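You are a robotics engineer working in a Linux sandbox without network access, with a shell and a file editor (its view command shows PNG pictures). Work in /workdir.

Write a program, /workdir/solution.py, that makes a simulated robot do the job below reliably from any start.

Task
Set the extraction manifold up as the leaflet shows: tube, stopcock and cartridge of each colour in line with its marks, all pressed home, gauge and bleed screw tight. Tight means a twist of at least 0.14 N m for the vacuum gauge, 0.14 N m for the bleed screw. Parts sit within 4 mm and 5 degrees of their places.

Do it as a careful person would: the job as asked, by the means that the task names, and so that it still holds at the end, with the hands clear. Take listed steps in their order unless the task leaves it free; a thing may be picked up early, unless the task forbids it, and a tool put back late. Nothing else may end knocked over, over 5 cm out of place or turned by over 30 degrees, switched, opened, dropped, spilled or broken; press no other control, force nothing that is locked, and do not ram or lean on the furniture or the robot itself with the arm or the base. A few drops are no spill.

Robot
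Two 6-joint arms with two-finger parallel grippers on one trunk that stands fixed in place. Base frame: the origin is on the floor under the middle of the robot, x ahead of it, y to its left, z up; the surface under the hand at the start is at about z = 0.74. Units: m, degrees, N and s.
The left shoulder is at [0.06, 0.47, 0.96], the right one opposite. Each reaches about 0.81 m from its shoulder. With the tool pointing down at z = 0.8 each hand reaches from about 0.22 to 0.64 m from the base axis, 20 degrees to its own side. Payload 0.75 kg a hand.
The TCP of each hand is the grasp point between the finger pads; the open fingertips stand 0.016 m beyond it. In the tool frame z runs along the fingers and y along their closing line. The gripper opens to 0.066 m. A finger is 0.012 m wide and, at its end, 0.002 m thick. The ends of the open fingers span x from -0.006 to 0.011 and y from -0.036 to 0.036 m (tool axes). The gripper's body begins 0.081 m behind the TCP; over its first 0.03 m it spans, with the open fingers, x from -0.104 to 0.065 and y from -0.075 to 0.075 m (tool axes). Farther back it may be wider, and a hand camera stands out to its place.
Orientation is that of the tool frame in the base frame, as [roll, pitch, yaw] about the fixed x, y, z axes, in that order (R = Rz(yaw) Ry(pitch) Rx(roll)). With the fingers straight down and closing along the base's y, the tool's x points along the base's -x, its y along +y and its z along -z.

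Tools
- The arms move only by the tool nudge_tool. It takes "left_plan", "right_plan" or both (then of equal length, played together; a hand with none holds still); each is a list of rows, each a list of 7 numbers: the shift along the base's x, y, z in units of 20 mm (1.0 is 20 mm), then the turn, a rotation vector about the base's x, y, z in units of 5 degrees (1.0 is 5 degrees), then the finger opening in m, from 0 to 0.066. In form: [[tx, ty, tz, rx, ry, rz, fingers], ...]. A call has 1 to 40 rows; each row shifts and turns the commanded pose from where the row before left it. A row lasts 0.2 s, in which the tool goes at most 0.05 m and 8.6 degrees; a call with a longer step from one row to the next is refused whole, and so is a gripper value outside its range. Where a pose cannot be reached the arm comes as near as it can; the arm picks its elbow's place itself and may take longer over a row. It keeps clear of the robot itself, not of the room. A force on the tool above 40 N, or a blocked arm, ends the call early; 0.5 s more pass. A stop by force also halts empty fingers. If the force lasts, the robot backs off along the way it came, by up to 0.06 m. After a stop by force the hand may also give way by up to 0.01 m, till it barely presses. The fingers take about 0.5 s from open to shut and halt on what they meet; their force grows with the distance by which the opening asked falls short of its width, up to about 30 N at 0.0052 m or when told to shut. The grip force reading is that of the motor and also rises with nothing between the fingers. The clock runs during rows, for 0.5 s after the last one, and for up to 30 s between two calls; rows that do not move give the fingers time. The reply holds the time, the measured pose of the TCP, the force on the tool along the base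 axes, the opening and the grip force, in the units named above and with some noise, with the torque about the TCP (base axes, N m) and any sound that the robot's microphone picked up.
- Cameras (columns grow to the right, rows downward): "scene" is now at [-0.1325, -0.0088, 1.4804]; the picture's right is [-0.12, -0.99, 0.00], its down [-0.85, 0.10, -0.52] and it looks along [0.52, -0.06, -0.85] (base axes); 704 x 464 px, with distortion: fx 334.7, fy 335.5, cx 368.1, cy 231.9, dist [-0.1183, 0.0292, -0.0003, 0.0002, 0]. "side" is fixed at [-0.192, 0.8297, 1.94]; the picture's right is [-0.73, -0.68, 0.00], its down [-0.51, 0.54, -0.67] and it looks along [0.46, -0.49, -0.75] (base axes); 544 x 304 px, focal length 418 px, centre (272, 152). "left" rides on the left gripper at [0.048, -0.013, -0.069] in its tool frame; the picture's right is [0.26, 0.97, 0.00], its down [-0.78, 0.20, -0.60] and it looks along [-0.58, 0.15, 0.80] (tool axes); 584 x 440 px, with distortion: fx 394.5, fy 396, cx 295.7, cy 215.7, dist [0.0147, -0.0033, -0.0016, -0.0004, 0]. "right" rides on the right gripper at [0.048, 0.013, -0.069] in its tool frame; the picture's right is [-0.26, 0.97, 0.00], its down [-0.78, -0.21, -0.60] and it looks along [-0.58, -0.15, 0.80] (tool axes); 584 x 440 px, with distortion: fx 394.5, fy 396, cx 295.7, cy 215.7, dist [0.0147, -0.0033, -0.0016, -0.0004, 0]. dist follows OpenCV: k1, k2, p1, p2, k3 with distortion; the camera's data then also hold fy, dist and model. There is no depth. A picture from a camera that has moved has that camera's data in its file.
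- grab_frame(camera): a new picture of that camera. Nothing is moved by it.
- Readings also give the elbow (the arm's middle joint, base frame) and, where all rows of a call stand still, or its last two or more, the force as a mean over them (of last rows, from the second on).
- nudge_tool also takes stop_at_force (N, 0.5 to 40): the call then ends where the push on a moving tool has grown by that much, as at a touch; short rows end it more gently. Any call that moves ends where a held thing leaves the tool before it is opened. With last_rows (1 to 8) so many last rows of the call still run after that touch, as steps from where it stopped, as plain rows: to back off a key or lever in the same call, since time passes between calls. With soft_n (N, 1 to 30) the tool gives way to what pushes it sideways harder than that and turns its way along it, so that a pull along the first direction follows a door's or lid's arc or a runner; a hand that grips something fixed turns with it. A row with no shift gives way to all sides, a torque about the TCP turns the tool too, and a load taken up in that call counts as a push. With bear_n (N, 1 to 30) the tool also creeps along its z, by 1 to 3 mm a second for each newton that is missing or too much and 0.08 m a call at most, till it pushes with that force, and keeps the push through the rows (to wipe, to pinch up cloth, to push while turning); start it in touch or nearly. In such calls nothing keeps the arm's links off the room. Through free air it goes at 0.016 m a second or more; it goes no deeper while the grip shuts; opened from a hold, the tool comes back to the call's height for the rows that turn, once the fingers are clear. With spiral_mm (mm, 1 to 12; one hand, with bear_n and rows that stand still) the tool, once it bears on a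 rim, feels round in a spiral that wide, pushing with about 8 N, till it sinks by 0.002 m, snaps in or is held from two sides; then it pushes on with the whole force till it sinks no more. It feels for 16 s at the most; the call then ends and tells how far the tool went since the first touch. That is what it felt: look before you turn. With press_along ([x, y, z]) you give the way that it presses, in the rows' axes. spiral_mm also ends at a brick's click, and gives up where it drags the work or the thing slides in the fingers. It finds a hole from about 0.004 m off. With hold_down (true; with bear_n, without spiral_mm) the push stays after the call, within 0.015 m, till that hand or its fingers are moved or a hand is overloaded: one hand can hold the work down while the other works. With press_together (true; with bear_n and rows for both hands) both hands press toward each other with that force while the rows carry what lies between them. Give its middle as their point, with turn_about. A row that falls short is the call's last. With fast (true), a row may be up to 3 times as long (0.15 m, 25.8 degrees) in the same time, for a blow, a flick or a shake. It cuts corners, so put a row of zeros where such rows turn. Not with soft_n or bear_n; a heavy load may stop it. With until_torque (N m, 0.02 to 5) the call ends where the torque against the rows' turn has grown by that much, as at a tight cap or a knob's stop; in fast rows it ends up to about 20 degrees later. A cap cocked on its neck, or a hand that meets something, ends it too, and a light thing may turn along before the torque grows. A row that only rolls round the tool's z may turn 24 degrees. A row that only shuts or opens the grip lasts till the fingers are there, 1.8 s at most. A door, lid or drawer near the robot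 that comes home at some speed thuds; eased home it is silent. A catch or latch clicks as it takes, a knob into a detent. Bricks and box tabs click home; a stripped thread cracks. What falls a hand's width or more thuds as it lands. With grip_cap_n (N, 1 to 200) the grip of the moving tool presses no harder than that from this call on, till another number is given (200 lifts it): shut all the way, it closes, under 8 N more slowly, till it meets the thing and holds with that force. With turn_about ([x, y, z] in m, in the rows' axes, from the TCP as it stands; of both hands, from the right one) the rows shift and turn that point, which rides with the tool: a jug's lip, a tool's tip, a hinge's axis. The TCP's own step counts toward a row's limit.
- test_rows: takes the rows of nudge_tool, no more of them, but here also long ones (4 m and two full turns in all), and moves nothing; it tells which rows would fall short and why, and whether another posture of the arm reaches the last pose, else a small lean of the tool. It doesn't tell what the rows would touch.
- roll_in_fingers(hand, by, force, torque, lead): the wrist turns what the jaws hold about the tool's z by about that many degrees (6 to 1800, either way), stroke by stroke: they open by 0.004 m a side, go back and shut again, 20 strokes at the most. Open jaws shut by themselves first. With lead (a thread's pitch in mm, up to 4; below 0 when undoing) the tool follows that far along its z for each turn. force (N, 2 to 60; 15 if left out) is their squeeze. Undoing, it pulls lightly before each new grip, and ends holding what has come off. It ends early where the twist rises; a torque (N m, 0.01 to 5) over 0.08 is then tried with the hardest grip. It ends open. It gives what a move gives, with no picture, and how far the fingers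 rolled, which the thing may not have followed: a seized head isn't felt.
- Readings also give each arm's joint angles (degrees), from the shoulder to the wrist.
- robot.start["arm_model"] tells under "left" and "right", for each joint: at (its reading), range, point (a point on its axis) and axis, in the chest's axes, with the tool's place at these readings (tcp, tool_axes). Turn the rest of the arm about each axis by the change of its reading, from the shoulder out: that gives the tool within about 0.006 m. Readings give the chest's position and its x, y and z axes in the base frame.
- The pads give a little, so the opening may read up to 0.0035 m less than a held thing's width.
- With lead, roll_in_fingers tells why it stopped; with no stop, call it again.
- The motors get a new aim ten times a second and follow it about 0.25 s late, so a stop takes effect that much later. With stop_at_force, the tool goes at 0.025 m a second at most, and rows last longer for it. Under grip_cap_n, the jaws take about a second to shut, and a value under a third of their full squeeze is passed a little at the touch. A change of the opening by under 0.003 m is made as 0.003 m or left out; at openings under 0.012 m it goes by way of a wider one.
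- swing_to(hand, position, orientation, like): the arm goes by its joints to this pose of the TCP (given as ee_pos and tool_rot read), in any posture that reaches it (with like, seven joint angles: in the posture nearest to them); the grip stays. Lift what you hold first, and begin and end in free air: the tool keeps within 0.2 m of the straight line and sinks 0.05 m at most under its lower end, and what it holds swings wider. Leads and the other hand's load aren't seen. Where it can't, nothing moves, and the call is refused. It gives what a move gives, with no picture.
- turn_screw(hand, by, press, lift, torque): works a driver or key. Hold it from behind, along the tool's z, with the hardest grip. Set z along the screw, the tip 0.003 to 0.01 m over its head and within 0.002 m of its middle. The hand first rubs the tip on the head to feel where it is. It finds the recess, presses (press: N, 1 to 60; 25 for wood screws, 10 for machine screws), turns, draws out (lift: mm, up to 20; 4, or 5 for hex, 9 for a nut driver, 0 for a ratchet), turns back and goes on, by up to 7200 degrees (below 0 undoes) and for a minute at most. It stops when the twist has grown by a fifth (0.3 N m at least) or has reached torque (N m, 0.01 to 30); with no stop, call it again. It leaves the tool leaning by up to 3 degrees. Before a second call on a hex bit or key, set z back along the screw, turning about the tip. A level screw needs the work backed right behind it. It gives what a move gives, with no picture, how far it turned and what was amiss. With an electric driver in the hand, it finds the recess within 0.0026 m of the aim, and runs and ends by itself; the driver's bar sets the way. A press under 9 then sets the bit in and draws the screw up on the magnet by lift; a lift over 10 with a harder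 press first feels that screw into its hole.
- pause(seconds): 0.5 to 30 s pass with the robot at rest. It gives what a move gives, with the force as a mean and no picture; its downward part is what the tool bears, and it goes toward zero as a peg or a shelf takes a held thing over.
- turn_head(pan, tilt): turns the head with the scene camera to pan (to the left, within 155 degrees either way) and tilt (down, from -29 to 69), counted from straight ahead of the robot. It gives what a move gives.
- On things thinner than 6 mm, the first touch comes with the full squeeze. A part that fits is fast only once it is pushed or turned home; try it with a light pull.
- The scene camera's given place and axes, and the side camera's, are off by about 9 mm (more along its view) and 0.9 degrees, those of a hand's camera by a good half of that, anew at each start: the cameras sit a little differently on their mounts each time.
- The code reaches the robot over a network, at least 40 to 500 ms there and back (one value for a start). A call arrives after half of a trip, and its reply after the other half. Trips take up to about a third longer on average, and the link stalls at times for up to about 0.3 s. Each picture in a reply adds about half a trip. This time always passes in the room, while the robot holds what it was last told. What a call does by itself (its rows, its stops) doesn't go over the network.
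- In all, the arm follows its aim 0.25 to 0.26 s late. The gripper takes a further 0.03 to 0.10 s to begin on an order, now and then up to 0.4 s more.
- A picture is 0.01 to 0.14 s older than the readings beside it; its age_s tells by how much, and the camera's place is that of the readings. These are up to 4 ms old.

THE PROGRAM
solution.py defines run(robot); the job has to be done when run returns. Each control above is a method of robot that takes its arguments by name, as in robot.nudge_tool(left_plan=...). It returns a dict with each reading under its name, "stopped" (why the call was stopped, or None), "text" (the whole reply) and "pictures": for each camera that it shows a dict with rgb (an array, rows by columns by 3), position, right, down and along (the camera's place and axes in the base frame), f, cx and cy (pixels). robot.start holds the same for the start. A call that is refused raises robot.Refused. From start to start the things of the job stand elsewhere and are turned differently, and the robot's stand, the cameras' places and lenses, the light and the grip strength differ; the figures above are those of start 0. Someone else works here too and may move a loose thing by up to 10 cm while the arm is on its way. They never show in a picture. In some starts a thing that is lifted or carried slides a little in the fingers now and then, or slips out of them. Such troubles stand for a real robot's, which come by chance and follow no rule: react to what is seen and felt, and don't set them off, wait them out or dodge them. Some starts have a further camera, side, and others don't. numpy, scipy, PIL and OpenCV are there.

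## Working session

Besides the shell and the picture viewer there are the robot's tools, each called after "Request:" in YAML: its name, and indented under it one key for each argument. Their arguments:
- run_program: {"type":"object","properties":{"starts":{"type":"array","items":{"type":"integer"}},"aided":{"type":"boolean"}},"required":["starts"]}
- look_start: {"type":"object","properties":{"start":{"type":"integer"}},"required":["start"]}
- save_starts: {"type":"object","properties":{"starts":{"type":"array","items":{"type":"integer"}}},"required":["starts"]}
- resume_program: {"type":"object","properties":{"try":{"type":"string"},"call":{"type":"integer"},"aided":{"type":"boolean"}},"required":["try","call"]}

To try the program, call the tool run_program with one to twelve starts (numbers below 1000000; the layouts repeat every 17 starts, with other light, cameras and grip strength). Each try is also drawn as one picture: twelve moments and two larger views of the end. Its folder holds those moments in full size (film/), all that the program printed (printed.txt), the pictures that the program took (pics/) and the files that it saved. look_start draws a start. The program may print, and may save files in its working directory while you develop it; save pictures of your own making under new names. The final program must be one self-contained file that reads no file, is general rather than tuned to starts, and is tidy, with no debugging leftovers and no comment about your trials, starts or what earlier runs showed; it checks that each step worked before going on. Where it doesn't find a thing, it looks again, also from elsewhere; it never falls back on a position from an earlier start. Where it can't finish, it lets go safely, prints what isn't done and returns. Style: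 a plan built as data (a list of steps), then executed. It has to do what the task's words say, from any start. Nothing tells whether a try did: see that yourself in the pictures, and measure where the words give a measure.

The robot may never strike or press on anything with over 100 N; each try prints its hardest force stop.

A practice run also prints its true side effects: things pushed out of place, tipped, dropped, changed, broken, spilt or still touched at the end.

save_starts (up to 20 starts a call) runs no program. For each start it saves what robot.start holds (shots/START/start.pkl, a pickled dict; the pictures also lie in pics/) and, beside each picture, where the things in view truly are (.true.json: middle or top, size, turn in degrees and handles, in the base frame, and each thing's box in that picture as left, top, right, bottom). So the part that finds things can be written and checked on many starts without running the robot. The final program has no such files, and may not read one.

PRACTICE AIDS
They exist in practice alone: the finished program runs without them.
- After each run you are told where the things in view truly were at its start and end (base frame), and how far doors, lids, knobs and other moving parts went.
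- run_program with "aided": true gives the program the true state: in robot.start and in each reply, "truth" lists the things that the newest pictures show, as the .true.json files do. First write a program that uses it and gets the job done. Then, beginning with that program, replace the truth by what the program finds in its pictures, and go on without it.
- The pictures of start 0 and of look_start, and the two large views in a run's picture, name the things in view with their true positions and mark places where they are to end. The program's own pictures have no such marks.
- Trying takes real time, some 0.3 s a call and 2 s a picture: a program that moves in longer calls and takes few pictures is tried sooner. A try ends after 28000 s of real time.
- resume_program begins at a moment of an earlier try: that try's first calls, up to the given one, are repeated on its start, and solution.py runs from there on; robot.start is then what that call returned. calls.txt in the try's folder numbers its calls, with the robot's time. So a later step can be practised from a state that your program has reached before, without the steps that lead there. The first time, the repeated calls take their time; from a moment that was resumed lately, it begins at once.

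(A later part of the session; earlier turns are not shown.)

```bash
cd /workdir/dev && cat p11_crew.py drun.py dbg.py
```

```text
# ----------------------------------------------------------------------------------------------
# The job
# ----------------------------------------------------------------------------------------------

PHASES = (("carrier",), ("tube",), ("lid", "gauge", "bleed screw", "stopcock", "cartridge"))
# How the carrier and the lid are threaded into the tank, one corner first and then along its walls: how far
# that corner keeps from the end and from the side and how high it is over the rim (mm), then roll and pitch.
THREADING = ((8, 5, 12, 12, 3.5), (8, 5, -8, 12, 3.5), (-6, 5, -8, 12, 3.5), (-5, 5, -8, 12, 0),
             (-4, -2, -8, 12, 0), (-3, -1, -10, 0, 0), (0, 0, -18, 0, 0))
CARRIER_DROP = 20 * MM


def threading(ends, sides):
    """The poses of the carrier or lid on its way in, about the pose in which it meets the rim."""
    corner = np.array([132.5 * ends, 31.5 * sides, 0]) * MM
    return [pose(corner + np.array([-ends * x, -sides * y, z]) * MM,
                 turn(np.radians([-sides * roll, ends * pitch, 0]))) @ pose(-corner) for x, y, z, roll, pitch in THREADING]


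class Crew:
    """Both hands, of which one works while the other is parked."""

    def __init__(self, robot):
        self.robot, self.bench = robot, Bench(robot)
        self.hands = [Fitter(robot, side, self.bench) for side in ("left", "right")]
        self.aside = []

    def other(self, hand):
        return self.hands[1 - self.hands.index(hand)]

    def engage(self, hand):
        self.other(hand).park()
        return hand

    def nearest(self, thing):
        return min(self.hands, key=lambda hand: hand.distance(thing))

    def park(self):
        for hand in self.hands:
            hand.park()

    def find_things(self):
        bench = self.bench
        self.park()
        self.robot.turn_head(pan=0, tilt=45)
        bench.survey()
        survey = Survey(self.hands)
        sides = {thing: self.nearest(thing) for thing in (*bench.racks, bench.lid, bench.carrier)}
        for hand in map(self.engage, self.hands):
            own = [thing for thing, nearest in sides.items() if nearest is hand]
            for index, thing in enumerate(own):
                if thing in bench.racks:
                    own[index], seen = inspect_rack(hand, thing)
                    survey.record(hand, own[index], seen)
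                else:
                    survey.record(hand, thing, hand.seek(thing))
            survey.circle(hand, min([t for t in own if t in bench.racks] or [bench.tank], key=hand.distance))
            survey.record(hand, bench.tank, hand.seek(bench.tank))
        for t in bench.things: log(t.name, fmt(t.frame))  #D

    def bring_tank(self, kind):
        """Moves the tank to where the hands reach it for a kind of errand, and for as many as can be after it."""
        tank, first = self.bench.tank, [kind in phase for phase in PHASES].index(True)
        for _ in range(8):
            errands = errands_for(self.bench)
            phases = [[errand for kind in phase for errand in errands[kind]] for phase in PHASES[first:]]
            try:
                turned, move = Stations(self.bench, self.hands).next_move(phases)
            except Blocked:
                self.make_room()
                continue
            if turned:
                tank.frame = tank.frame @ planar(0, 0, 180)
            if not move:
                return
            hand, wall, frames = move
            log('MOVE', hand.side, tuple(wall), fmt(frames[0]), fmt(frames[-1]))  #D
            self.engage(hand).shift_tank(tank, wall, frames)
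        raise Trouble("the tank does not get to where the hands reach it")

    def make_room(self):
        """Sets the carrier or the lid aside, whichever lies nearer to the middle of the bench."""
        loose = [t for t in (self.bench.carrier, self.bench.lid) if t not in self.bench.tank.stack + self.aside]
        if not loose:
            raise Blocked("there is no way to bring the tank within reach")
        thing = min(loose, key=lambda t: abs(t.frame[1, 3]))
        log('ASIDE', thing.name)  #D
        choice = self.choose([Errand(thing.name, thing, None, thing, np.eye(4))])
        self.engage(choice.hand).fetch(choice)
        self.aside.append(thing)
        choice.hand.set_down()

    def choose(self, errands):
        """The next of the errands, which is the one for the farthest seat, and the best way to do it."""
        shoulder = self.nearest(errands[0].source).linkage.shoulder
        errand = max(errands, key=lambda e: np.linalg.norm((e.target.frame @ e.seat)[:3, 3] - shoulder))
        return min((hand.choose(errand) for hand in self.hands), key=lambda choice: choice.cost)

    def fit(self, kind):
        """Fetches and fits all things of a kind."""
        while True:
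            checkpoint(self)  #D
            holder = next((hand for hand in self.hands if hand.load), None)
            if not holder:
                errands = errands_for(self.bench)[kind]
                if not errands:
                    return
                choice = self.choose(errands)
                if not np.isfinite(choice.cost):
                    self.bring_tank(kind)
                    choice = self.choose(errands)
                log('=====', choice.errand.name, choice.hand.side, 'cost %.2f' % choice.cost, 'tilt %.0f' % (180 - lean_of(choice.grip)), 'head %.0f' % heading_of(choice.grip), 'turns %.0f %.0f' % (yaw_of(choice.start), yaw_of(choice.seat)))  #D
                if not np.isfinite(choice.cost):
                    raise Trouble(f"no hand reaches both the {choice.errand.name} and its seat")
                holder = self.engage(choice.hand)
                holder.fetch(choice)
            self.deliver(holder)

    def deliver(self, holder):
        errand = holder.choice.errand
        cost, seat = self.engage(holder).best_seat(errand, holder.choice.grip)
        if not np.isfinite(cost):
            holder.put_back()
        elif errand.part:
            holder.insert(errand.target, seat)
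        else:
            self.put_in_tank(holder, self.other(holder))

    def put_in_tank(self, holder, watcher):
        """One hand threads the carrier or the lid into the tank, which it hides from that hand's camera.
        The other hand watches."""
        errand = holder.choice.errand
        thing, tank = errand.source, errand.target

        def at(change):
            return tank.frame @ lift(errand.entry) @ errand.seat @ change @ inverse(holder.load.grip)

        def watch():
            holder.regard_load(holder.picture())
            while watcher.parked or not watcher.watch(holder, tank):
                view = next(views, None)
                if view is None:
                    raise Lost(tank)
                watcher.travel(view, within=10 * MM)

        way = min((threading(*corner) for corner in product((1, -1), repeat=2)), key=lambda way: holder.stretch(at(way[0])))
        views = watcher.viewpoints(tank, 0.09, (0.36, 0.4, 0.45), np.vstack([holder.limb(at(step)) for step in way]))
        watcher.opening = WIDEST
        holder.travel(holder.within_reach(at(lift(0.04))))
        watch()
        holder.go(at(lift(0.015) @ way[0]), step=15 * MM, within=4 * MM)
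        watch()
        holder.go(at(way[0]), step=8 * MM, within=2 * MM)
        holder.glide(*map(at, way[1:]), step=4 * MM, free=False)
        watch()
        drop = CARRIER_DROP if thing is self.bench.carrier else 0
        holder.lower(at(lift(drop - errand.entry)))
        if holder.load_over(tank.frame @ errand.seat) > drop + 8 * MM or lean_of(holder.tool @ holder.load.grip) > 4:
            raise Trouble(f"the {thing.name} does not go into the tank")
        if not drop:
            holder.push(holder.tool, 12)
            holder.ease()
        thing.frame, thing.stack = tank.frame @ errand.seat, tank.stack
        tank.stack.append(thing)
        holder.let_go(holder.width + 6 * MM)
        holder.look(thing, first=True)
        rel('tank', thing.name)  #D

    def screw_in(self, part):
        lid = self.bench.lid
        self.fit(part.kind)
        place = tool_pose(apply(lid.frame @ lid.seat(part), UP * 0.03), 0)
        self.engage(min(self.hands, key=lambda hand: hand.stretch(place))).tighten(lid, part)

    def recover(self, trouble):
        """Gets the hands clear after some trouble, and finds again what was lost."""
        for hand in self.hands:
            if not hand.parked and hand.tool[2, 3] < BENCH + 0.25:
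                hand.rise()
        if isinstance(trouble, Lost):
            thing = trouble.thing.stack[-1]
            self.park()
            self.bench.locate(thing)
            free = [hand for hand in self.hands if not hand.load or hand.choice.errand.part]
            self.engage(min(free, key=lambda hand: hand.distance(thing))).inspect(thing)


PLAN = [
    ("find the things", Crew.find_things),
    ("bring the tank within reach for the carrier", Crew.bring_tank, "carrier"),
    ("set the carrier into the tank", Crew.fit, "carrier"),
    ("bring the tank within reach for the tubes", Crew.bring_tank, "tube"),
    ("put the tubes into the carrier", Crew.fit, "tube"),
    ("bring the tank within reach for the lid and its parts", Crew.bring_tank, "lid"),
    ("put the lid on", Crew.fit, "lid"),
    ("screw the gauge in", Crew.screw_in, GAUGE),
    ("screw the bleed screw in", Crew.screw_in, BLEED),
    ("press the stopcocks home", Crew.fit, "stopcock"),
    ("press the cartridges home", Crew.fit, "cartridge"),
    ("take the hands away", Crew.park),
]
class _P(_pk.Pickler):
    def persistent_id(self, o):
        if isinstance(o, Spy): return 'robot'
        if isinstance(o, type) and globals().get(o.__name__) is o: return o.__name__
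def checkpoint(crew):
    _P(open('ck%d.pkl' % _S['calls'], 'wb')).dump((crew, dict(_S, last={})))
    log('CK', _S['calls'], 'step', _S['step'])
def run(robot):
    robot = Spy(robot); first = 0
    if RESUME:
        class U(_pk.Unpickler):
            def persistent_load(self, p): return robot if p == 'robot' else globals()[p]
        crew, s = U(open(RESUME, 'rb')).load(); _S.update(s, grabs=0); first = s['step']
        for t in crew.bench.things: t._models = {}
        for h in crew.hands: h.__dict__.setdefault('drags', [4.0])
        if hasattr(crew.bench, 'bare'): crew.bench.ground = cv2.erode(crew.bench.bare, np.ones((5, 5))); crew.aside = []
    else: crew = Crew(robot)
    for i, (words, step, *args) in list(enumerate(PLAN))[first:LAST]:
        _S['step'] = i; log('######', i, words); checkpoint(crew)
        trouble = None
        for attempt in range(8):
            try:
                if trouble: crew.recover(trouble)
                step(crew, *args); break
            except Trouble as t:
                trouble = t; log('TROUBLE', type(t).__name__, t, '@', _tb()); truth('tank')
                if isinstance(t, Dropped) and not any(h.load for h in crew.hands): print('dropped in', words); _dump(); return
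                if isinstance(t, Dropped):
                    h = next(h for h in crew.hands if h.load); n = h.choice.errand.name.replace(' tube', ' collection'); log('AT', fmt(h.tool), repr(h.reply['text'][:300]))
                    checkpoint(crew); h.grab(); truth(n); robot.pause(seconds=2); robot.grab_frame(camera='scene'); truth(n); print('dropped in', words); _dump(); return
            except Exception:
                log('CRASH', repr(_sys.exc_info()[1]), _tb()); print('crashed in', words); _dump(); return
        else: print('failed in', words, trouble); _dump(); return
    _dump(); log('DONE')
def _tb():
    import traceback; return '<'.join('%s:%d' % (f.name, f.lineno) for f in traceback.extract_tb(_sys.exc_info()[2])[:0:-1])
def _dump(): _P(open('fits.pkl', 'wb')).dump(_REC)
import pickle as _pk, time as _time, os as _os, sys as _sys
np.set_printoptions(precision=3, suppress=True, linewidth=200)
_LOG = open('log.txt', 'w'); _REC = []; _S = {'n': 0, 'calls': 0, 'clock': 0.0, 'grabs': 0}
def log(*a): _LOG.write('[%d %.0fs] ' % (_S['calls'], _S['clock']) + ' '.join(str(v) for v in a) + '\n'); _LOG.flush()
def rec(tag, r): _REC.append((tag, r))
def save(): _pk.dump(_REC, open('log.pkl', 'wb'))
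def fmt(f): return '(%.1f %.1f %.1f|%.1f %.1f %.1f)' % (*f[:3, 3] * 1e3, *np.degrees(turn_vector(f[:3, :3])))
def _who():
    f, o = _sys._getframe(2), []
    while f and len(o) < 4:
        if f.f_code.co_name[0] not in '<_' and f.f_code.co_name not in ('send', 'glide', 'reach', 'run'): o.append(f.f_code.co_name)
        f = f.f_back
    return '<'.join(o)
_fit0 = Fit.__init__
def _fit(self, picture, model, others, guess, *a, **k):
    _fit0(self, picture, model, others, guess, *a, **k)
    if not hasattr(picture, 'n'): _S['n'] += 1; picture.n = _S['n']; picture.drawn = []
    m = self.matches; who = _who()
    log('   fit p%d %s s%.2f w%.2f d%.2f n%d ch' % (picture.n, who, self.support, self.weakest, self.doubt * 1e3, m.count), (self.change[:3] * 1e3).round(1), np.degrees(self.change[3:]).round(1))
    if 'read_rack' not in who: _REC.append(dict(n=picture.n, k=_S['grabs'] - 1, call=_S['calls'], who=who, frame=picture.frame.copy(), bench=picture.bench, model=model, others=others, guess=guess, a=a, kw=k, result=self.frame, truth=_S.get('last', {}).get('truth')))
    if 'read_rack' in who and self.support < 0.75: return
    e, q = self._nearest(m.predict(self.frame), 1.0)
    picture.drawn.append((picture.project(apply(self.frame, m.points)), e, q))
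    im = np.clip(picture.colours * picture.bench * (170 / picture.bench.mean()), 0, 255).astype('uint8')
    for px, e, q in picture.drawn:
        for p, ee, qq in zip(px, e, q):
            cv2.circle(im, tuple(int(v) for v in np.clip(p, -99, 999) * 16), 12, (0, 255, 0) if abs(ee) < 1.5 and qq > 0.12 else (255, 0, 0) if qq > 0.12 else (0, 200, 255), -1, cv2.LINE_AA, 4)
    im = np.ascontiguousarray(im[::-1, ::-1, ::-1]); cv2.putText(im, 'p%d c%d %s' % (picture.n, _S['calls'], who), (4, 14), 0, 0.42, (0, 255, 255), 1, cv2.LINE_AA)
    cv2.imwrite('p%03d.jpg' % picture.n, im, [1, 88])
Fit.__init__ = _fit
class Spy:
    def __init__(self, robot): self._r = robot
    def __getattr__(self, name):
        f = getattr(self._r, name)
        if name in ('start', 'Refused'): return f
        def call(*a, **k):
            r = f(*a, **k); _S['calls'] += 1; _S['clock'] = r.get('clock', _S['clock']); _S['last'] = r
            _S['grabs'] += name == 'grab_frame'
            if name != 'grab_frame':
                h = 'left' if 'left_plan' in k or k.get('hand') == 'left' else 'right'; rows = k.get(h + '_plan', [])
                o = {x: v for x, v in k.items() if not x.endswith('plan')}
                extra = [l[:150] for l in dict.fromkeys(r['text'].split('\n')) if not l.startswith(('left_', 'right_', 'clock', 'chest', 'head', 'left joints', 'right joints', 'stops so far'))]
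                log('   ', name[:5], h[0], len(rows), _who(), o or '', 'F', np.array(r[h + '_contact_force']), 'w%.1f' % (r[h + '_grip_width'] * 1e3), 'z%.1f' % (r[h + '_ee_pos'][2] * 1e3), *extra)
            return r
        return call
_glide0 = Arm.glide
def _glide(self, *t, **k):
    r = _glide0(self, *t, **k); e = self.tool[:3, 3] - t[-1][:3, 3]
    log('      miss', (e * 1e3).round(1), np.degrees(turn_vector(self.tool[:3, :3] @ t[-1][:3, :3].T)).round(1), *(('sag', np.degrees(self.sag).round(2), 'play', np.degrees(self.play).round(2)) if _S.get('kf') else ()))
    return r
Arm.glide = _glide
def truth(*names):
    for t in _S['last'].get('truth', []):
        if any(n in t['name'] for n in names): log('   TRUE', t['name'], *[t.get(k) for k in ('centre', 'yaw', 'tilt', 'foot_top_z')])

def rel(a, b):
    b = b.replace(' tube', ' collection')
    T = [[t for t in _S['last'].get('truth', []) if n in t['name']] for n in (a, b)]
    if T[0] and T[1]:
        p, q = T[0][0], T[1][0]; f = planar(*p['centre'][:2], p['yaw'], BENCH)
        log('   TRUE', b, 'in', a, (apply(inverse(f), q['centre']) * 1e3).round(1), 'yaw', wrap(q['yaw'] - p['yaw']), 'tilts', p.get('tilt'), q.get('tilt'), 'foot', q['foot_top_z'], 'base', p['centre'], p['yaw'])
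    else: log('   TRUE unseen', a, b)
```

```bash
cd /workdir/dev && cat p7_hand.py p5_arm.py
```

```text
# ----------------------------------------------------------------------------------------------
# The hands: arms that see
# ----------------------------------------------------------------------------------------------

STRETCH, MOVED = 0.975, 15 * MM
PAD = np.array([2, 0, 6]) * MM
# Slack of a fit (mm, degrees) and its searches (pixels): before the arm's errors are known, at the first
# look after a long way, and at a look soon after another.
ROUGH_LOOK = {"slack": (12, 12, 6, 2, 2, 4), "searches": (48, 16, 6, 4)}
FIRST_LOOK = {"slack": (8, 8, 2, 0.5, 0.5, 3), "searches": (32, 10, 6, 4)}
NEXT_LOOK = {"slack": (1.5, 1.5, 1.2, 0.3, 0.3, 0.5), "searches": (14, 6, 4)}
Load = namedtuple("Load", "model grip taken")


def hand_points(opening):
    """Points all over the fingers, the camera and the front of the gripper, in the tool's axes."""
    points = []
    for z in np.arange(16, -61, -5.0):
        half, thick = min(5 + 0.28 * (16 - z), 17.6) + 10 * (z < -32), min(1.7 + 0.436 * (16 - z), 26)
        middle = max(3.5 - 0.078 * (16 - z), 0)
        points += [(middle + x, side * (opening / MM / 2 + y), z)
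                   for side in (1, -1) for x in (-half, 0, half) for y in (0.1 * (16 - z), thick)]
    points += [(x, y, z) for x, z in ((32, -82), (48, -69), (66, -56), (78, -74)) for y in np.arange(-36, 37, 9)]
    points += [(x, y, -81) for x in np.linspace(-104, 65, 9) for y in np.linspace(-75, 75, 9)]
    return np.array(points) * MM


def stretch_cost(stretch):
    return 30 * np.maximum(stretch - 0.9, 0) ** 2 + 10 * np.maximum(0.42 - stretch, 0) ** 2


def sound(fit):
    """Whether a fit is borne out all round, or else mostly, with the thing just where it was expected."""
    if fit.support > 0.6 and np.linalg.norm(fit.change[:3]) < (6 if fit.support > 0.75 else 2) * MM:
        return fit.weakest > 0.1 and fit.doubt < 3 * MM
    return fit.support > 0.45 and fit.weakest > 0.25 and fit.doubt < 2.5 * MM


class Hand(Arm):
    """An arm with a camera, which keeps the map up to date."""

    def __init__(self, robot, side, bench):
        super().__init__(robot, side)
        self.bench = bench
        self.load = None
        self.mount, self.bench_colour, self.mount_support = None, None, 0.0
        self.calibrate(robot.start["pictures"][side])

    def calibrate(self, data):
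        """Learns from a picture of the open fingers how the camera really sits on the hand."""
        picture = Picture(data)
        picture.frame = inverse(self.tool) @ picture.frame
        fit = Fit(picture, fingers(WIDEST), [], np.eye(4), (8, 8, 8, 0.7, 0.7, 0.7), searches=(64, 24, 8, 4))
        if fit.support >= self.mount_support:
            self.mount, self.bench_colour = inverse(fit.frame) @ picture.frame, picture.bench
            self.mount_support = fit.support

    def stretch(self, targets):
        return self.linkage.stretch(np.asarray(targets))

    def distance(self, thing):
        return np.linalg.norm(thing.frame[:3, 3] - self.linkage.shoulder)

    def bearing(self, place):
        """The heading from the shoulder to a place."""
        x, y = place[:2] - self.linkage.shoulder[:2]
        return np.degrees(np.arctan2(y, x))

    # Seeing

    def grab(self):
        return self.robot.grab_frame(camera=self.side)["pictures"][self.side]

    def picture(self):
        return Picture(self.grab(), self.tool @ self.mount, self.bench_colour)

    def scene(self, without):
        """What the camera may see besides one model."""
        scene = [(fingers(self.width), self.tool)]
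        scene += [(t.model, t.frame) for t in self.bench.things if np.linalg.norm((t.frame - self.tool)[:3, 3]) < 0.55]
        if self.load:
            scene.append((self.load.model, self.tool @ self.load.grip))
        return [(model, frame) for model, frame in scene if model is not without]

    def find(self, picture, thing, focus=(0, 0, 0), manner=FIRST_LOOK, others=()):
        """The fit of a thing at its place on the map or else some way from it, if there is a sound one."""
        others = self.scene(thing.model) + list(others)
        fit = Fit(picture, thing.model, others, thing.frame, pivot=focus, **manner)
        if not sound(fit):
            guesses = search_bench(picture, kinds_in(picture), thing.probes, thing.frame[:2, 3], (0.12, 0.12),
                                   yaw_of(thing.frame) + np.arange(-30, 31, 3), 3 * MM, base=thing.frame[2, 3])
            fits = [Fit(picture, thing.model, others, guess, pivot=focus, **FIRST_LOOK) for _, guess in guesses]
            fit = max(fits, key=lambda f: sound(f) * f.support)
        return fit if sound(fit) else None

    def settle(self, thing, seen, focus=(0, 0, 0)):
        """Moves a thing on the map to where it is seen, and tells how far that is. Its height is known,
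        and corrects the hand's."""
        level = pose(apply(seen, focus)) @ planar(0, 0, yaw_of(seen)) @ pose(-np.array(focus))
        self.correct(self.offsets, self.shift + UP * (thing.frame - level)[2, 3])
        distance = np.linalg.norm((apply(level, focus) - apply(thing.frame, focus))[:2])
        distance += 0.1 * abs(np.radians(wrap(yaw_of(level) - yaw_of(thing.frame))))
        thing.move_to(level)
        return distance

    def glance(self, thing, focus):
        """Follows the load in the hand, and a thing if it shows well where the map has it. Returns the fit."""
        picture = self.picture()
        if self.load:
            self.regard_load(picture)
        fit = Fit(picture, thing.model, self.scene(thing.model), thing.frame, pivot=focus, **NEXT_LOOK)
        if sound(fit):
            self.settle(thing, fit.frame, focus)
            picture.frame = self.tool @ self.mount
        return fit

    def look(self, thing, focus=(0, 0, 0), first=False):
        """Places the thing anew on the map, and the load in the hand, from one picture."""
        if first:
            picture = self.picture()
            if self.load:
                self.regard_load(picture)
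        else:
            fit = self.glance(thing, focus)
            if sound(fit) or fit.matches.count < 100:
                return
            picture = fit.matches.picture
        fit = self.find(picture, thing, focus)
        if not fit:
            raise Lost(thing)
        if self.settle(thing, fit.frame, focus) > MOVED:
            raise Moved(f"the {thing.name} has moved")

    def regard_load(self, picture):
        """Sees how the load sits now; it can slide and turn in the plane of the pads, and roll between them."""
        model, grip, taken = self.load
        pads, axes = apply(inverse(taken), PAD), planar(0, 0, heading_of(inverse(taken)))[:3, :3]
        fits = []
        for slack, searches in (((2, 1.2, 2, 1.2, 3, 6), (16, 6, 4)), ((5, 1.2, 8, 1.2, 10, 10), (56, 16, 6, 4))):
            fits.append(Fit(picture, model, self.scene(model), self.tool @ taken, slack, pads, searches, axes))
            if fits[-1].weakest > 0.4:
                break
        fit = fits[-1] if fits[-1].support > fits[0].support + 0.1 else fits[0]
        if fit.support > 0.35:
            grip = inverse(self.tool) @ fit.frame
            self.load = Load(model, grip, taken if fit is fits[0] else grip)
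        return fit

    def view(self, place, heading, tilt, distance):
        """A pose from which the place shows just beyond the gap between the fingertips."""
        ray = unit(np.array([20, 0, 16]) * MM - self.mount[:3, 3])
        return self.within_reach(tool_pose(place, heading, tilt) @ pose(-self.mount[:3, 3] - distance * ray))

    # Moving

    def within_reach(self, target):
        """The target, drawn toward the shoulder as far as need be."""
        while self.stretch(target) > STRETCH:
            target = pose(unit((self.linkage.shoulder - target[:3, 3]) * (1, 1, 0)) * 5 * MM) @ target
        return target

    def strain(self, target):
        """What it costs the arm to be at the target; infinite if it cannot."""
        joints, stretch = self.linkage.joints(target), self.stretch(target)
        low, high = self.linkage.limits.T
        if stretch > STRETCH + 0.01 or joints[4] < np.radians(10) or min(*(joints - low), *(high - joints)) < np.radians(8):
            return np.inf
        return stretch_cost(stretch) + 0.03 * joints[5] ** 2 + 0.3 * ramp(np.degrees(joints[4]), 28, 10) ** 2

    def clearance(self, tools, points, without=()):
        """How near the points, given in the tool's axes, come to the bench or to a thing on it."""
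        points = np.vstack([apply(tool, points) for tool in tools])
        least = points[:, 2].min() - BENCH
        for thing in self.bench.things:
            if thing not in without:
                local = apply(inverse(thing.frame), points)
                corners = thing.bulk.corners
                near = ((local > corners.min(0) - least) & (local < corners.max(0) + least)).all(1)
                least = min(least, thing.bulk.gap(local[near]).min(initial=least))
        return least

    @property
    def points(self):
        """Points all over the hand and its load."""
        carried = [apply(self.load.grip, self.load.model.edges(UP)[0][::4])] if self.load else []
        return np.vstack([hand_points(self.opening), *carried])

    def vantage(self, hover, place):
        """The camera looks forward past the fingertips, so it sees a place below from some way back.
        Returns such a pose, and one over the hover pose that it can go straight on to."""
        points, backward = self.points, apply(planar(0, 0, heading_of(hover)), (-1, 0, 0))
        for height in np.arange(0, 0.09, 0.01):
            over = lift(height) @ hover
            for back in np.arange(0.01, 0.13, 0.01):
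                view = pose(back * backward) @ over
                x, _, z = apply(inverse(view), place) - self.mount[:3, 3]
                if -x > 0.42 * z:
                    break
            if self.clearance(self.linkage.between(over, view, 10 * MM), points) > 8 * MM:
                break
        return self.within_reach(view), self.within_reach(over)

    def travel(self, target, within=4 * MM):
        """Goes to the target, rising as far as it takes to pass over everything on the way."""
        start, points = self.tool, self.points
        lowest = max(start[2, 3], target[2, 3])
        for height in np.arange(lowest, max(BENCH + 0.4, lowest + MM), 0.015):
            first, last = [lift(height - end[2, 3]) @ end for end in (start, target)]
            route = [self.within_reach(p) for p in [first] + self.linkage.between(first, last, 20 * MM)]
            if self.clearance(route, points) > 18 * MM:
                break
        self.go(*route, target, within=within, step=40 * MM)

    @property
    def parking(self):
        x, y, _ = self.linkage.shoulder
        return tool_pose((x + 0.24, y, BENCH + 0.29), 0)

    @property
    def parked(self):
        return self.miss(self.parking) < 30 * MM

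    def park(self):
        if not self.parked:
            self.travel(self.parking, within=25 * MM)
# ----------------------------------------------------------------------------------------------
# The arms
# ----------------------------------------------------------------------------------------------

WIDEST = 0.066
# Its weight lets each joint sag below its command, and friction leaves it some play about that.
SAG = np.radians([0.0, -0.9, -0.5, 0.0, 0.1, 0.0])
PLAY = np.radians([0.14, 1.2, 0.25, 0.17, 0.3, 0.15])
SAG_DOUBT = np.radians([0.08, 0.4, 0.3, 0.3, 0.3, 0.1])
STIFFNESS = np.degrees([3.3, 3.3, 4.9, 2.0, 2.0, 2.0])
# How much the end of a move scatters, and how far off the command may be after a call led by force.
SCATTER = np.r_[[0.7 * MM] * 3, np.radians([0.14] * 3)]
AIM_DOUBT = np.r_[[8 * MM] * 3, np.radians([1.0] * 3)]


def spin(axis, angle):
    return turn(np.eye(3)[axis] * angle)


def heading_of(tool):
    return np.degrees(np.arctan2(-tool[0, 1], tool[1, 1]))


class Linkage:
    """The geometry of an arm: waist, shoulder, elbow and a spherical wrist."""

    def __init__(self, start, side):
        model = start["arm_model"][side]
        points = np.array(model["point"])
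        self.shoulder = np.array(start["chest position"]) + points[1]
        self.upper, self.fore, self.hand = np.linalg.norm(
            np.diff([points[1], points[3], points[5], model["tcp"]], axis=0), axis=1)
        self.crank = np.arccos((points[3] - points[1])[2] / self.upper) * np.sign(
            np.cross(UP, points[3] - points[1]) @ model["axis"][1]) - np.radians(model["at"][1])
        self.limits = np.radians(np.delete(model["range"], 2, 0))

    def tool(self, joints):
        waist = spin(2, joints[0])
        upper, fore = waist @ spin(1, joints[1] + self.crank), waist @ spin(1, joints[1] + joints[2])
        rotation = fore @ spin(2, joints[3]) @ spin(1, joints[4]) @ spin(2, joints[5])
        return pose(self.shoulder + self.upper * upper[:, 2] + self.fore * fore[:, 2] + self.hand * rotation[:, 2],
                    rotation)

    def stretch(self, tools):
        """The wrist's distance from the shoulder, as a share of the most there can be."""
        wrists = tools[..., :3, 3] - self.hand * tools[..., :3, 2]
        return np.linalg.norm(wrists - self.shoulder, axis=-1) / (self.upper + self.fore)

    def joints(self, tool):
        x, y, z = tool[:3, 3] - self.hand * tool[:3, 2] - self.shoulder
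        distance = min(np.sqrt(x * x + y * y + z * z), 0.998 * (self.upper + self.fore))
        slope = np.arctan2(np.hypot(x, y), z)
        upper = slope - np.arccos((distance ** 2 + self.upper ** 2 - self.fore ** 2) / (2 * distance * self.upper))
        fore = slope + np.arccos((distance ** 2 + self.fore ** 2 - self.upper ** 2) / (2 * distance * self.fore))
        waist = np.arctan2(y, x)
        wrist = (spin(2, waist) @ spin(1, fore)).T @ tool[:3, :3]
        return np.array([waist, upper - self.crank, fore - upper + self.crank, np.arctan2(wrist[1, 2], wrist[0, 2]),
                         np.arccos(np.clip(wrist[2, 2], -1, 1)), np.arctan2(wrist[2, 1], -wrist[2, 0])])

    def jacobian(self, joints):
        base = self.tool(joints)
        moved = [self.tool(joints + 1e-5 * axis) for axis in np.eye(6)]
        return np.array([np.r_[m[:3, 3] - base[:3, 3], turn_vector(m[:3, :3] @ base[:3, :3].T)] for m in moved]).T / 1e-5

    def between(self, start, end, step):
        """Poses from start to end, turning the way round that the wrist allows."""
        rolled = self.joints(end) - self.joints(start)
        swing = np.degrees(rolled[0] - rolled[5])
        swing = np.radians(swing + wrap(heading_of(end) - heading_of(start) - swing))
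        rest = turn_vector(spin(2, -swing) @ end[:3, :3] @ start[:3, :3].T)
        shift = end[:3, 3] - start[:3, 3]
        count = int(max(np.linalg.norm(shift), 0.27 * np.hypot(swing, np.linalg.norm(rest))) / step) + 1
        return [pose(start[:3, 3] + t * shift, spin(2, t * swing) @ turn(t * rest) @ start[:3, :3])
                for t in np.arange(1, count + 1) / count]


class Arm:
    """Moves one arm to poses. Its joints stand off their readings by offsets, and its shoulder off its
    given place by a shift. A Kalman filter follows the sag and the play of the joints, and the error in
    what it takes the standing command to be."""

    def __init__(self, robot, side):
        self.robot, self.side = robot, side
        self.linkage = Linkage(robot.start, side)
        self.offsets, self.shift, self.snapped = np.zeros(6), np.zeros(3), False
        self.drags = []
        self.note(robot.start)
        self.opening, self.sag, self.play = WIDEST, SAG, PLAY
        self.doubt = np.diag(np.r_[SAG_DOUBT, 0.3 * PLAY, np.zeros(6)] ** 2)
        self.forget_aim()

    def note(self, reply):
        rotation = Rotation.from_euler("xyz", reply[self.side + "_tool_rot"], degrees=True).as_matrix()
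        self.joints = self.linkage.joints(pose(reply[self.side + "_ee_pos"] + self.shift, rotation)) + self.offsets
        self.tool = self.linkage.tool(self.joints)
        self.width, self.reply = reply[self.side + "_grip_width"], reply
        self.snapped = self.snapped or "snap" in reply.get("text", "")
        return reply

    def correct(self, offsets, shift):
        self.sag = self.sag - (offsets - self.offsets)
        self.linkage.shoulder = self.linkage.shoulder + shift - self.shift
        self.aim = pose(shift - self.shift) @ self.aim
        self.offsets, self.shift = offsets, shift
        self.note(self.reply)

    def forget_aim(self):
        """For when the robot has moved its command by itself."""
        self.aim = self.linkage.tool(self.joints + self.sag)
        self.doubt[12:], self.doubt[:, 12:] = 0, 0
        self.doubt[12:, 12:] = np.diag(AIM_DOUBT ** 2)

    def send(self, aims, **options):
        """Commands one pose after the other; returns why the robot stopped, if it did."""
        rows = []
        for aim in aims:
            shift, swing = aim[:3, 3] - self.aim[:3, 3], turn_vector(aim[:3, :3] @ self.aim[:3, :3].T)
            parts = int(max(np.linalg.norm(shift) / 0.048, np.degrees(np.linalg.norm(swing)) / 8.3)) + 1
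            rows += [[*map(float, np.r_[shift / 0.02, np.degrees(swing) / 5] / parts), self.opening]] * parts
            self.aim = aim
        for first in range(0, len(rows), 40):
            reply = self.note(self.robot.nudge_tool(**{self.side + "_plan": rows[first:first + 40]}, **options))
            if reply["stopped"]:
                self.forget_aim()
                return reply["stopped"]
        return None

    def glide(self, *targets, step=25 * MM, free=True, **options):
        """Goes through the targets on straight lines. In free air the miss at the end is learnt from."""
        path = [self.tool]
        for target in targets:
            path += self.linkage.between(path[-1], target, step)
        began, last, way, aims = self.joints, self.joints, np.zeros(6), []
        for joints in map(self.linkage.joints, path[1:]):
            moving = np.abs(joints - last) > np.radians(0.06)
            way = np.where(moving, np.sign(joints - last), way)
            if not aims:
                aims.append(self.linkage.tool(last + self.sag + 0.8 * way * self.play))
            last = np.where(moving, joints, last)
            aims.append(self.linkage.tool(last + self.sag + way * self.play))
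        stopped = self.send(aims + aims[-1:], **options)
        change = min(np.abs(self.joints - began).max() / np.radians(40), 1)
        self.doubt[:12, :12] += np.diag(np.r_[SAG_DOUBT, 0.2 * PLAY] ** 2) * (change ** 2 + 0.003)
        self.drags += [self.support] * free
        if free and not stopped and not self.resting:
            moved = self.joints - began
            self._learn(np.where(way, way, np.sign(moved) * (np.abs(moved) > np.radians(0.2))))
        return stopped

    @property
    def support(self):
        return self.reply[self.side + "_contact_force"][2]

    @property
    def resting(self):
        """Whether more than the friction of its joints holds the hand up."""
        return self.support > 5 + max(5, np.percentile(self.drags, 80))

    def _learn(self, way):
        """A joint that has just moved stands at one end of its play."""
        known, to_joints = way != 0, np.linalg.inv(self.linkage.jacobian(self.joints))
        slopes = np.hstack([np.eye(6), np.diag(way), -to_joints])[known]
        surprise = (self.linkage.joints(self.aim) - self.joints - self.sag - way * self.play)[known]
        noise = (to_joints * SCATTER ** 2) @ to_joints.T + np.eye(6) * np.radians(0.07) ** 2
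        gain = self.doubt @ slopes.T @ np.linalg.inv(slopes @ self.doubt @ slopes.T + noise[np.ix_(known, known)])
        sag, play, shift, swing = np.split(gain @ surprise, [6, 12, 15])
        self.doubt = self.doubt - gain @ slopes @ self.doubt
        self.sag, self.play = self.sag + sag, np.clip(self.play + play, 0.2 * PLAY, 3 * PLAY)
        self.aim = pose(self.aim[:3, 3] + shift, turn(swing) @ self.aim[:3, :3])

    def miss(self, target, point=(0, 0, 0)):
        """How far a point of the tool is from where the target puts it; height counts half, and a
        degree as a millimetre."""
        swing = np.degrees(np.linalg.norm(turn_vector(target[:3, :3] @ self.tool[:3, :3].T)))
        return max(np.linalg.norm((apply(target, point) - apply(self.tool, point)) * (1, 1, 0.5)), swing * MM)

    def go(self, *targets, within=2 * MM, step=25 * MM, point=(0, 0, 0)):
        """Glides through the targets and corrects until the last one is met."""
        for attempt in range(6):
            if attempt and (self.resting or self.miss(targets[-1], point) < within):
                break
            stopped = self.glide(*(targets[-1:] if attempt else targets), step=step)
            if stopped:
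                raise Trouble(f"the {self.side} arm was stopped: {stopped}")

    def grip(self, opening, **options):
        self.opening = float(np.clip(opening, 0, WIDEST))
        self.send([self.aim], **options)

    def flex(self, force):
        """How far the joints give when the tool pushes straight down with a force."""
        return -force * self.linkage.jacobian(self.joints)[2] / STIFFNESS

    def push(self, tool, force):
        """Moves a little way to a pose and leans down there with a force, the shoulder leading."""
        joints = self.linkage.joints(tool)
        way = np.sign(joints - self.joints) * (np.abs(joints - self.joints) > np.radians(0.1))
        way[1] = 1
        self.send([self.linkage.tool(joints + self.sag + way * self.play + self.flex(share * force))
                   for share in (0, 0, 0.35, 0.7, 1, 1)])

    def ease(self):
        self.send([self.linkage.tool(self.joints + self.sag - 0.3 * self.play * np.eye(6)[1])] * 2)

    def roll(self, angles, force=0.0, **options):
        """Rolls the wrist clockwise through the angles; returns whether it was stopped, and the twist it feels."""
        joints = self.linkage.joints(self.aim) + self.flex(force)
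        stopped = self.send([self.linkage.tool(joints + np.eye(6)[5] * np.radians(a)) for a in angles], **options)
        return stopped, -np.dot(self.reply[self.side + "_torque"], self.tool[:3, 2])
```

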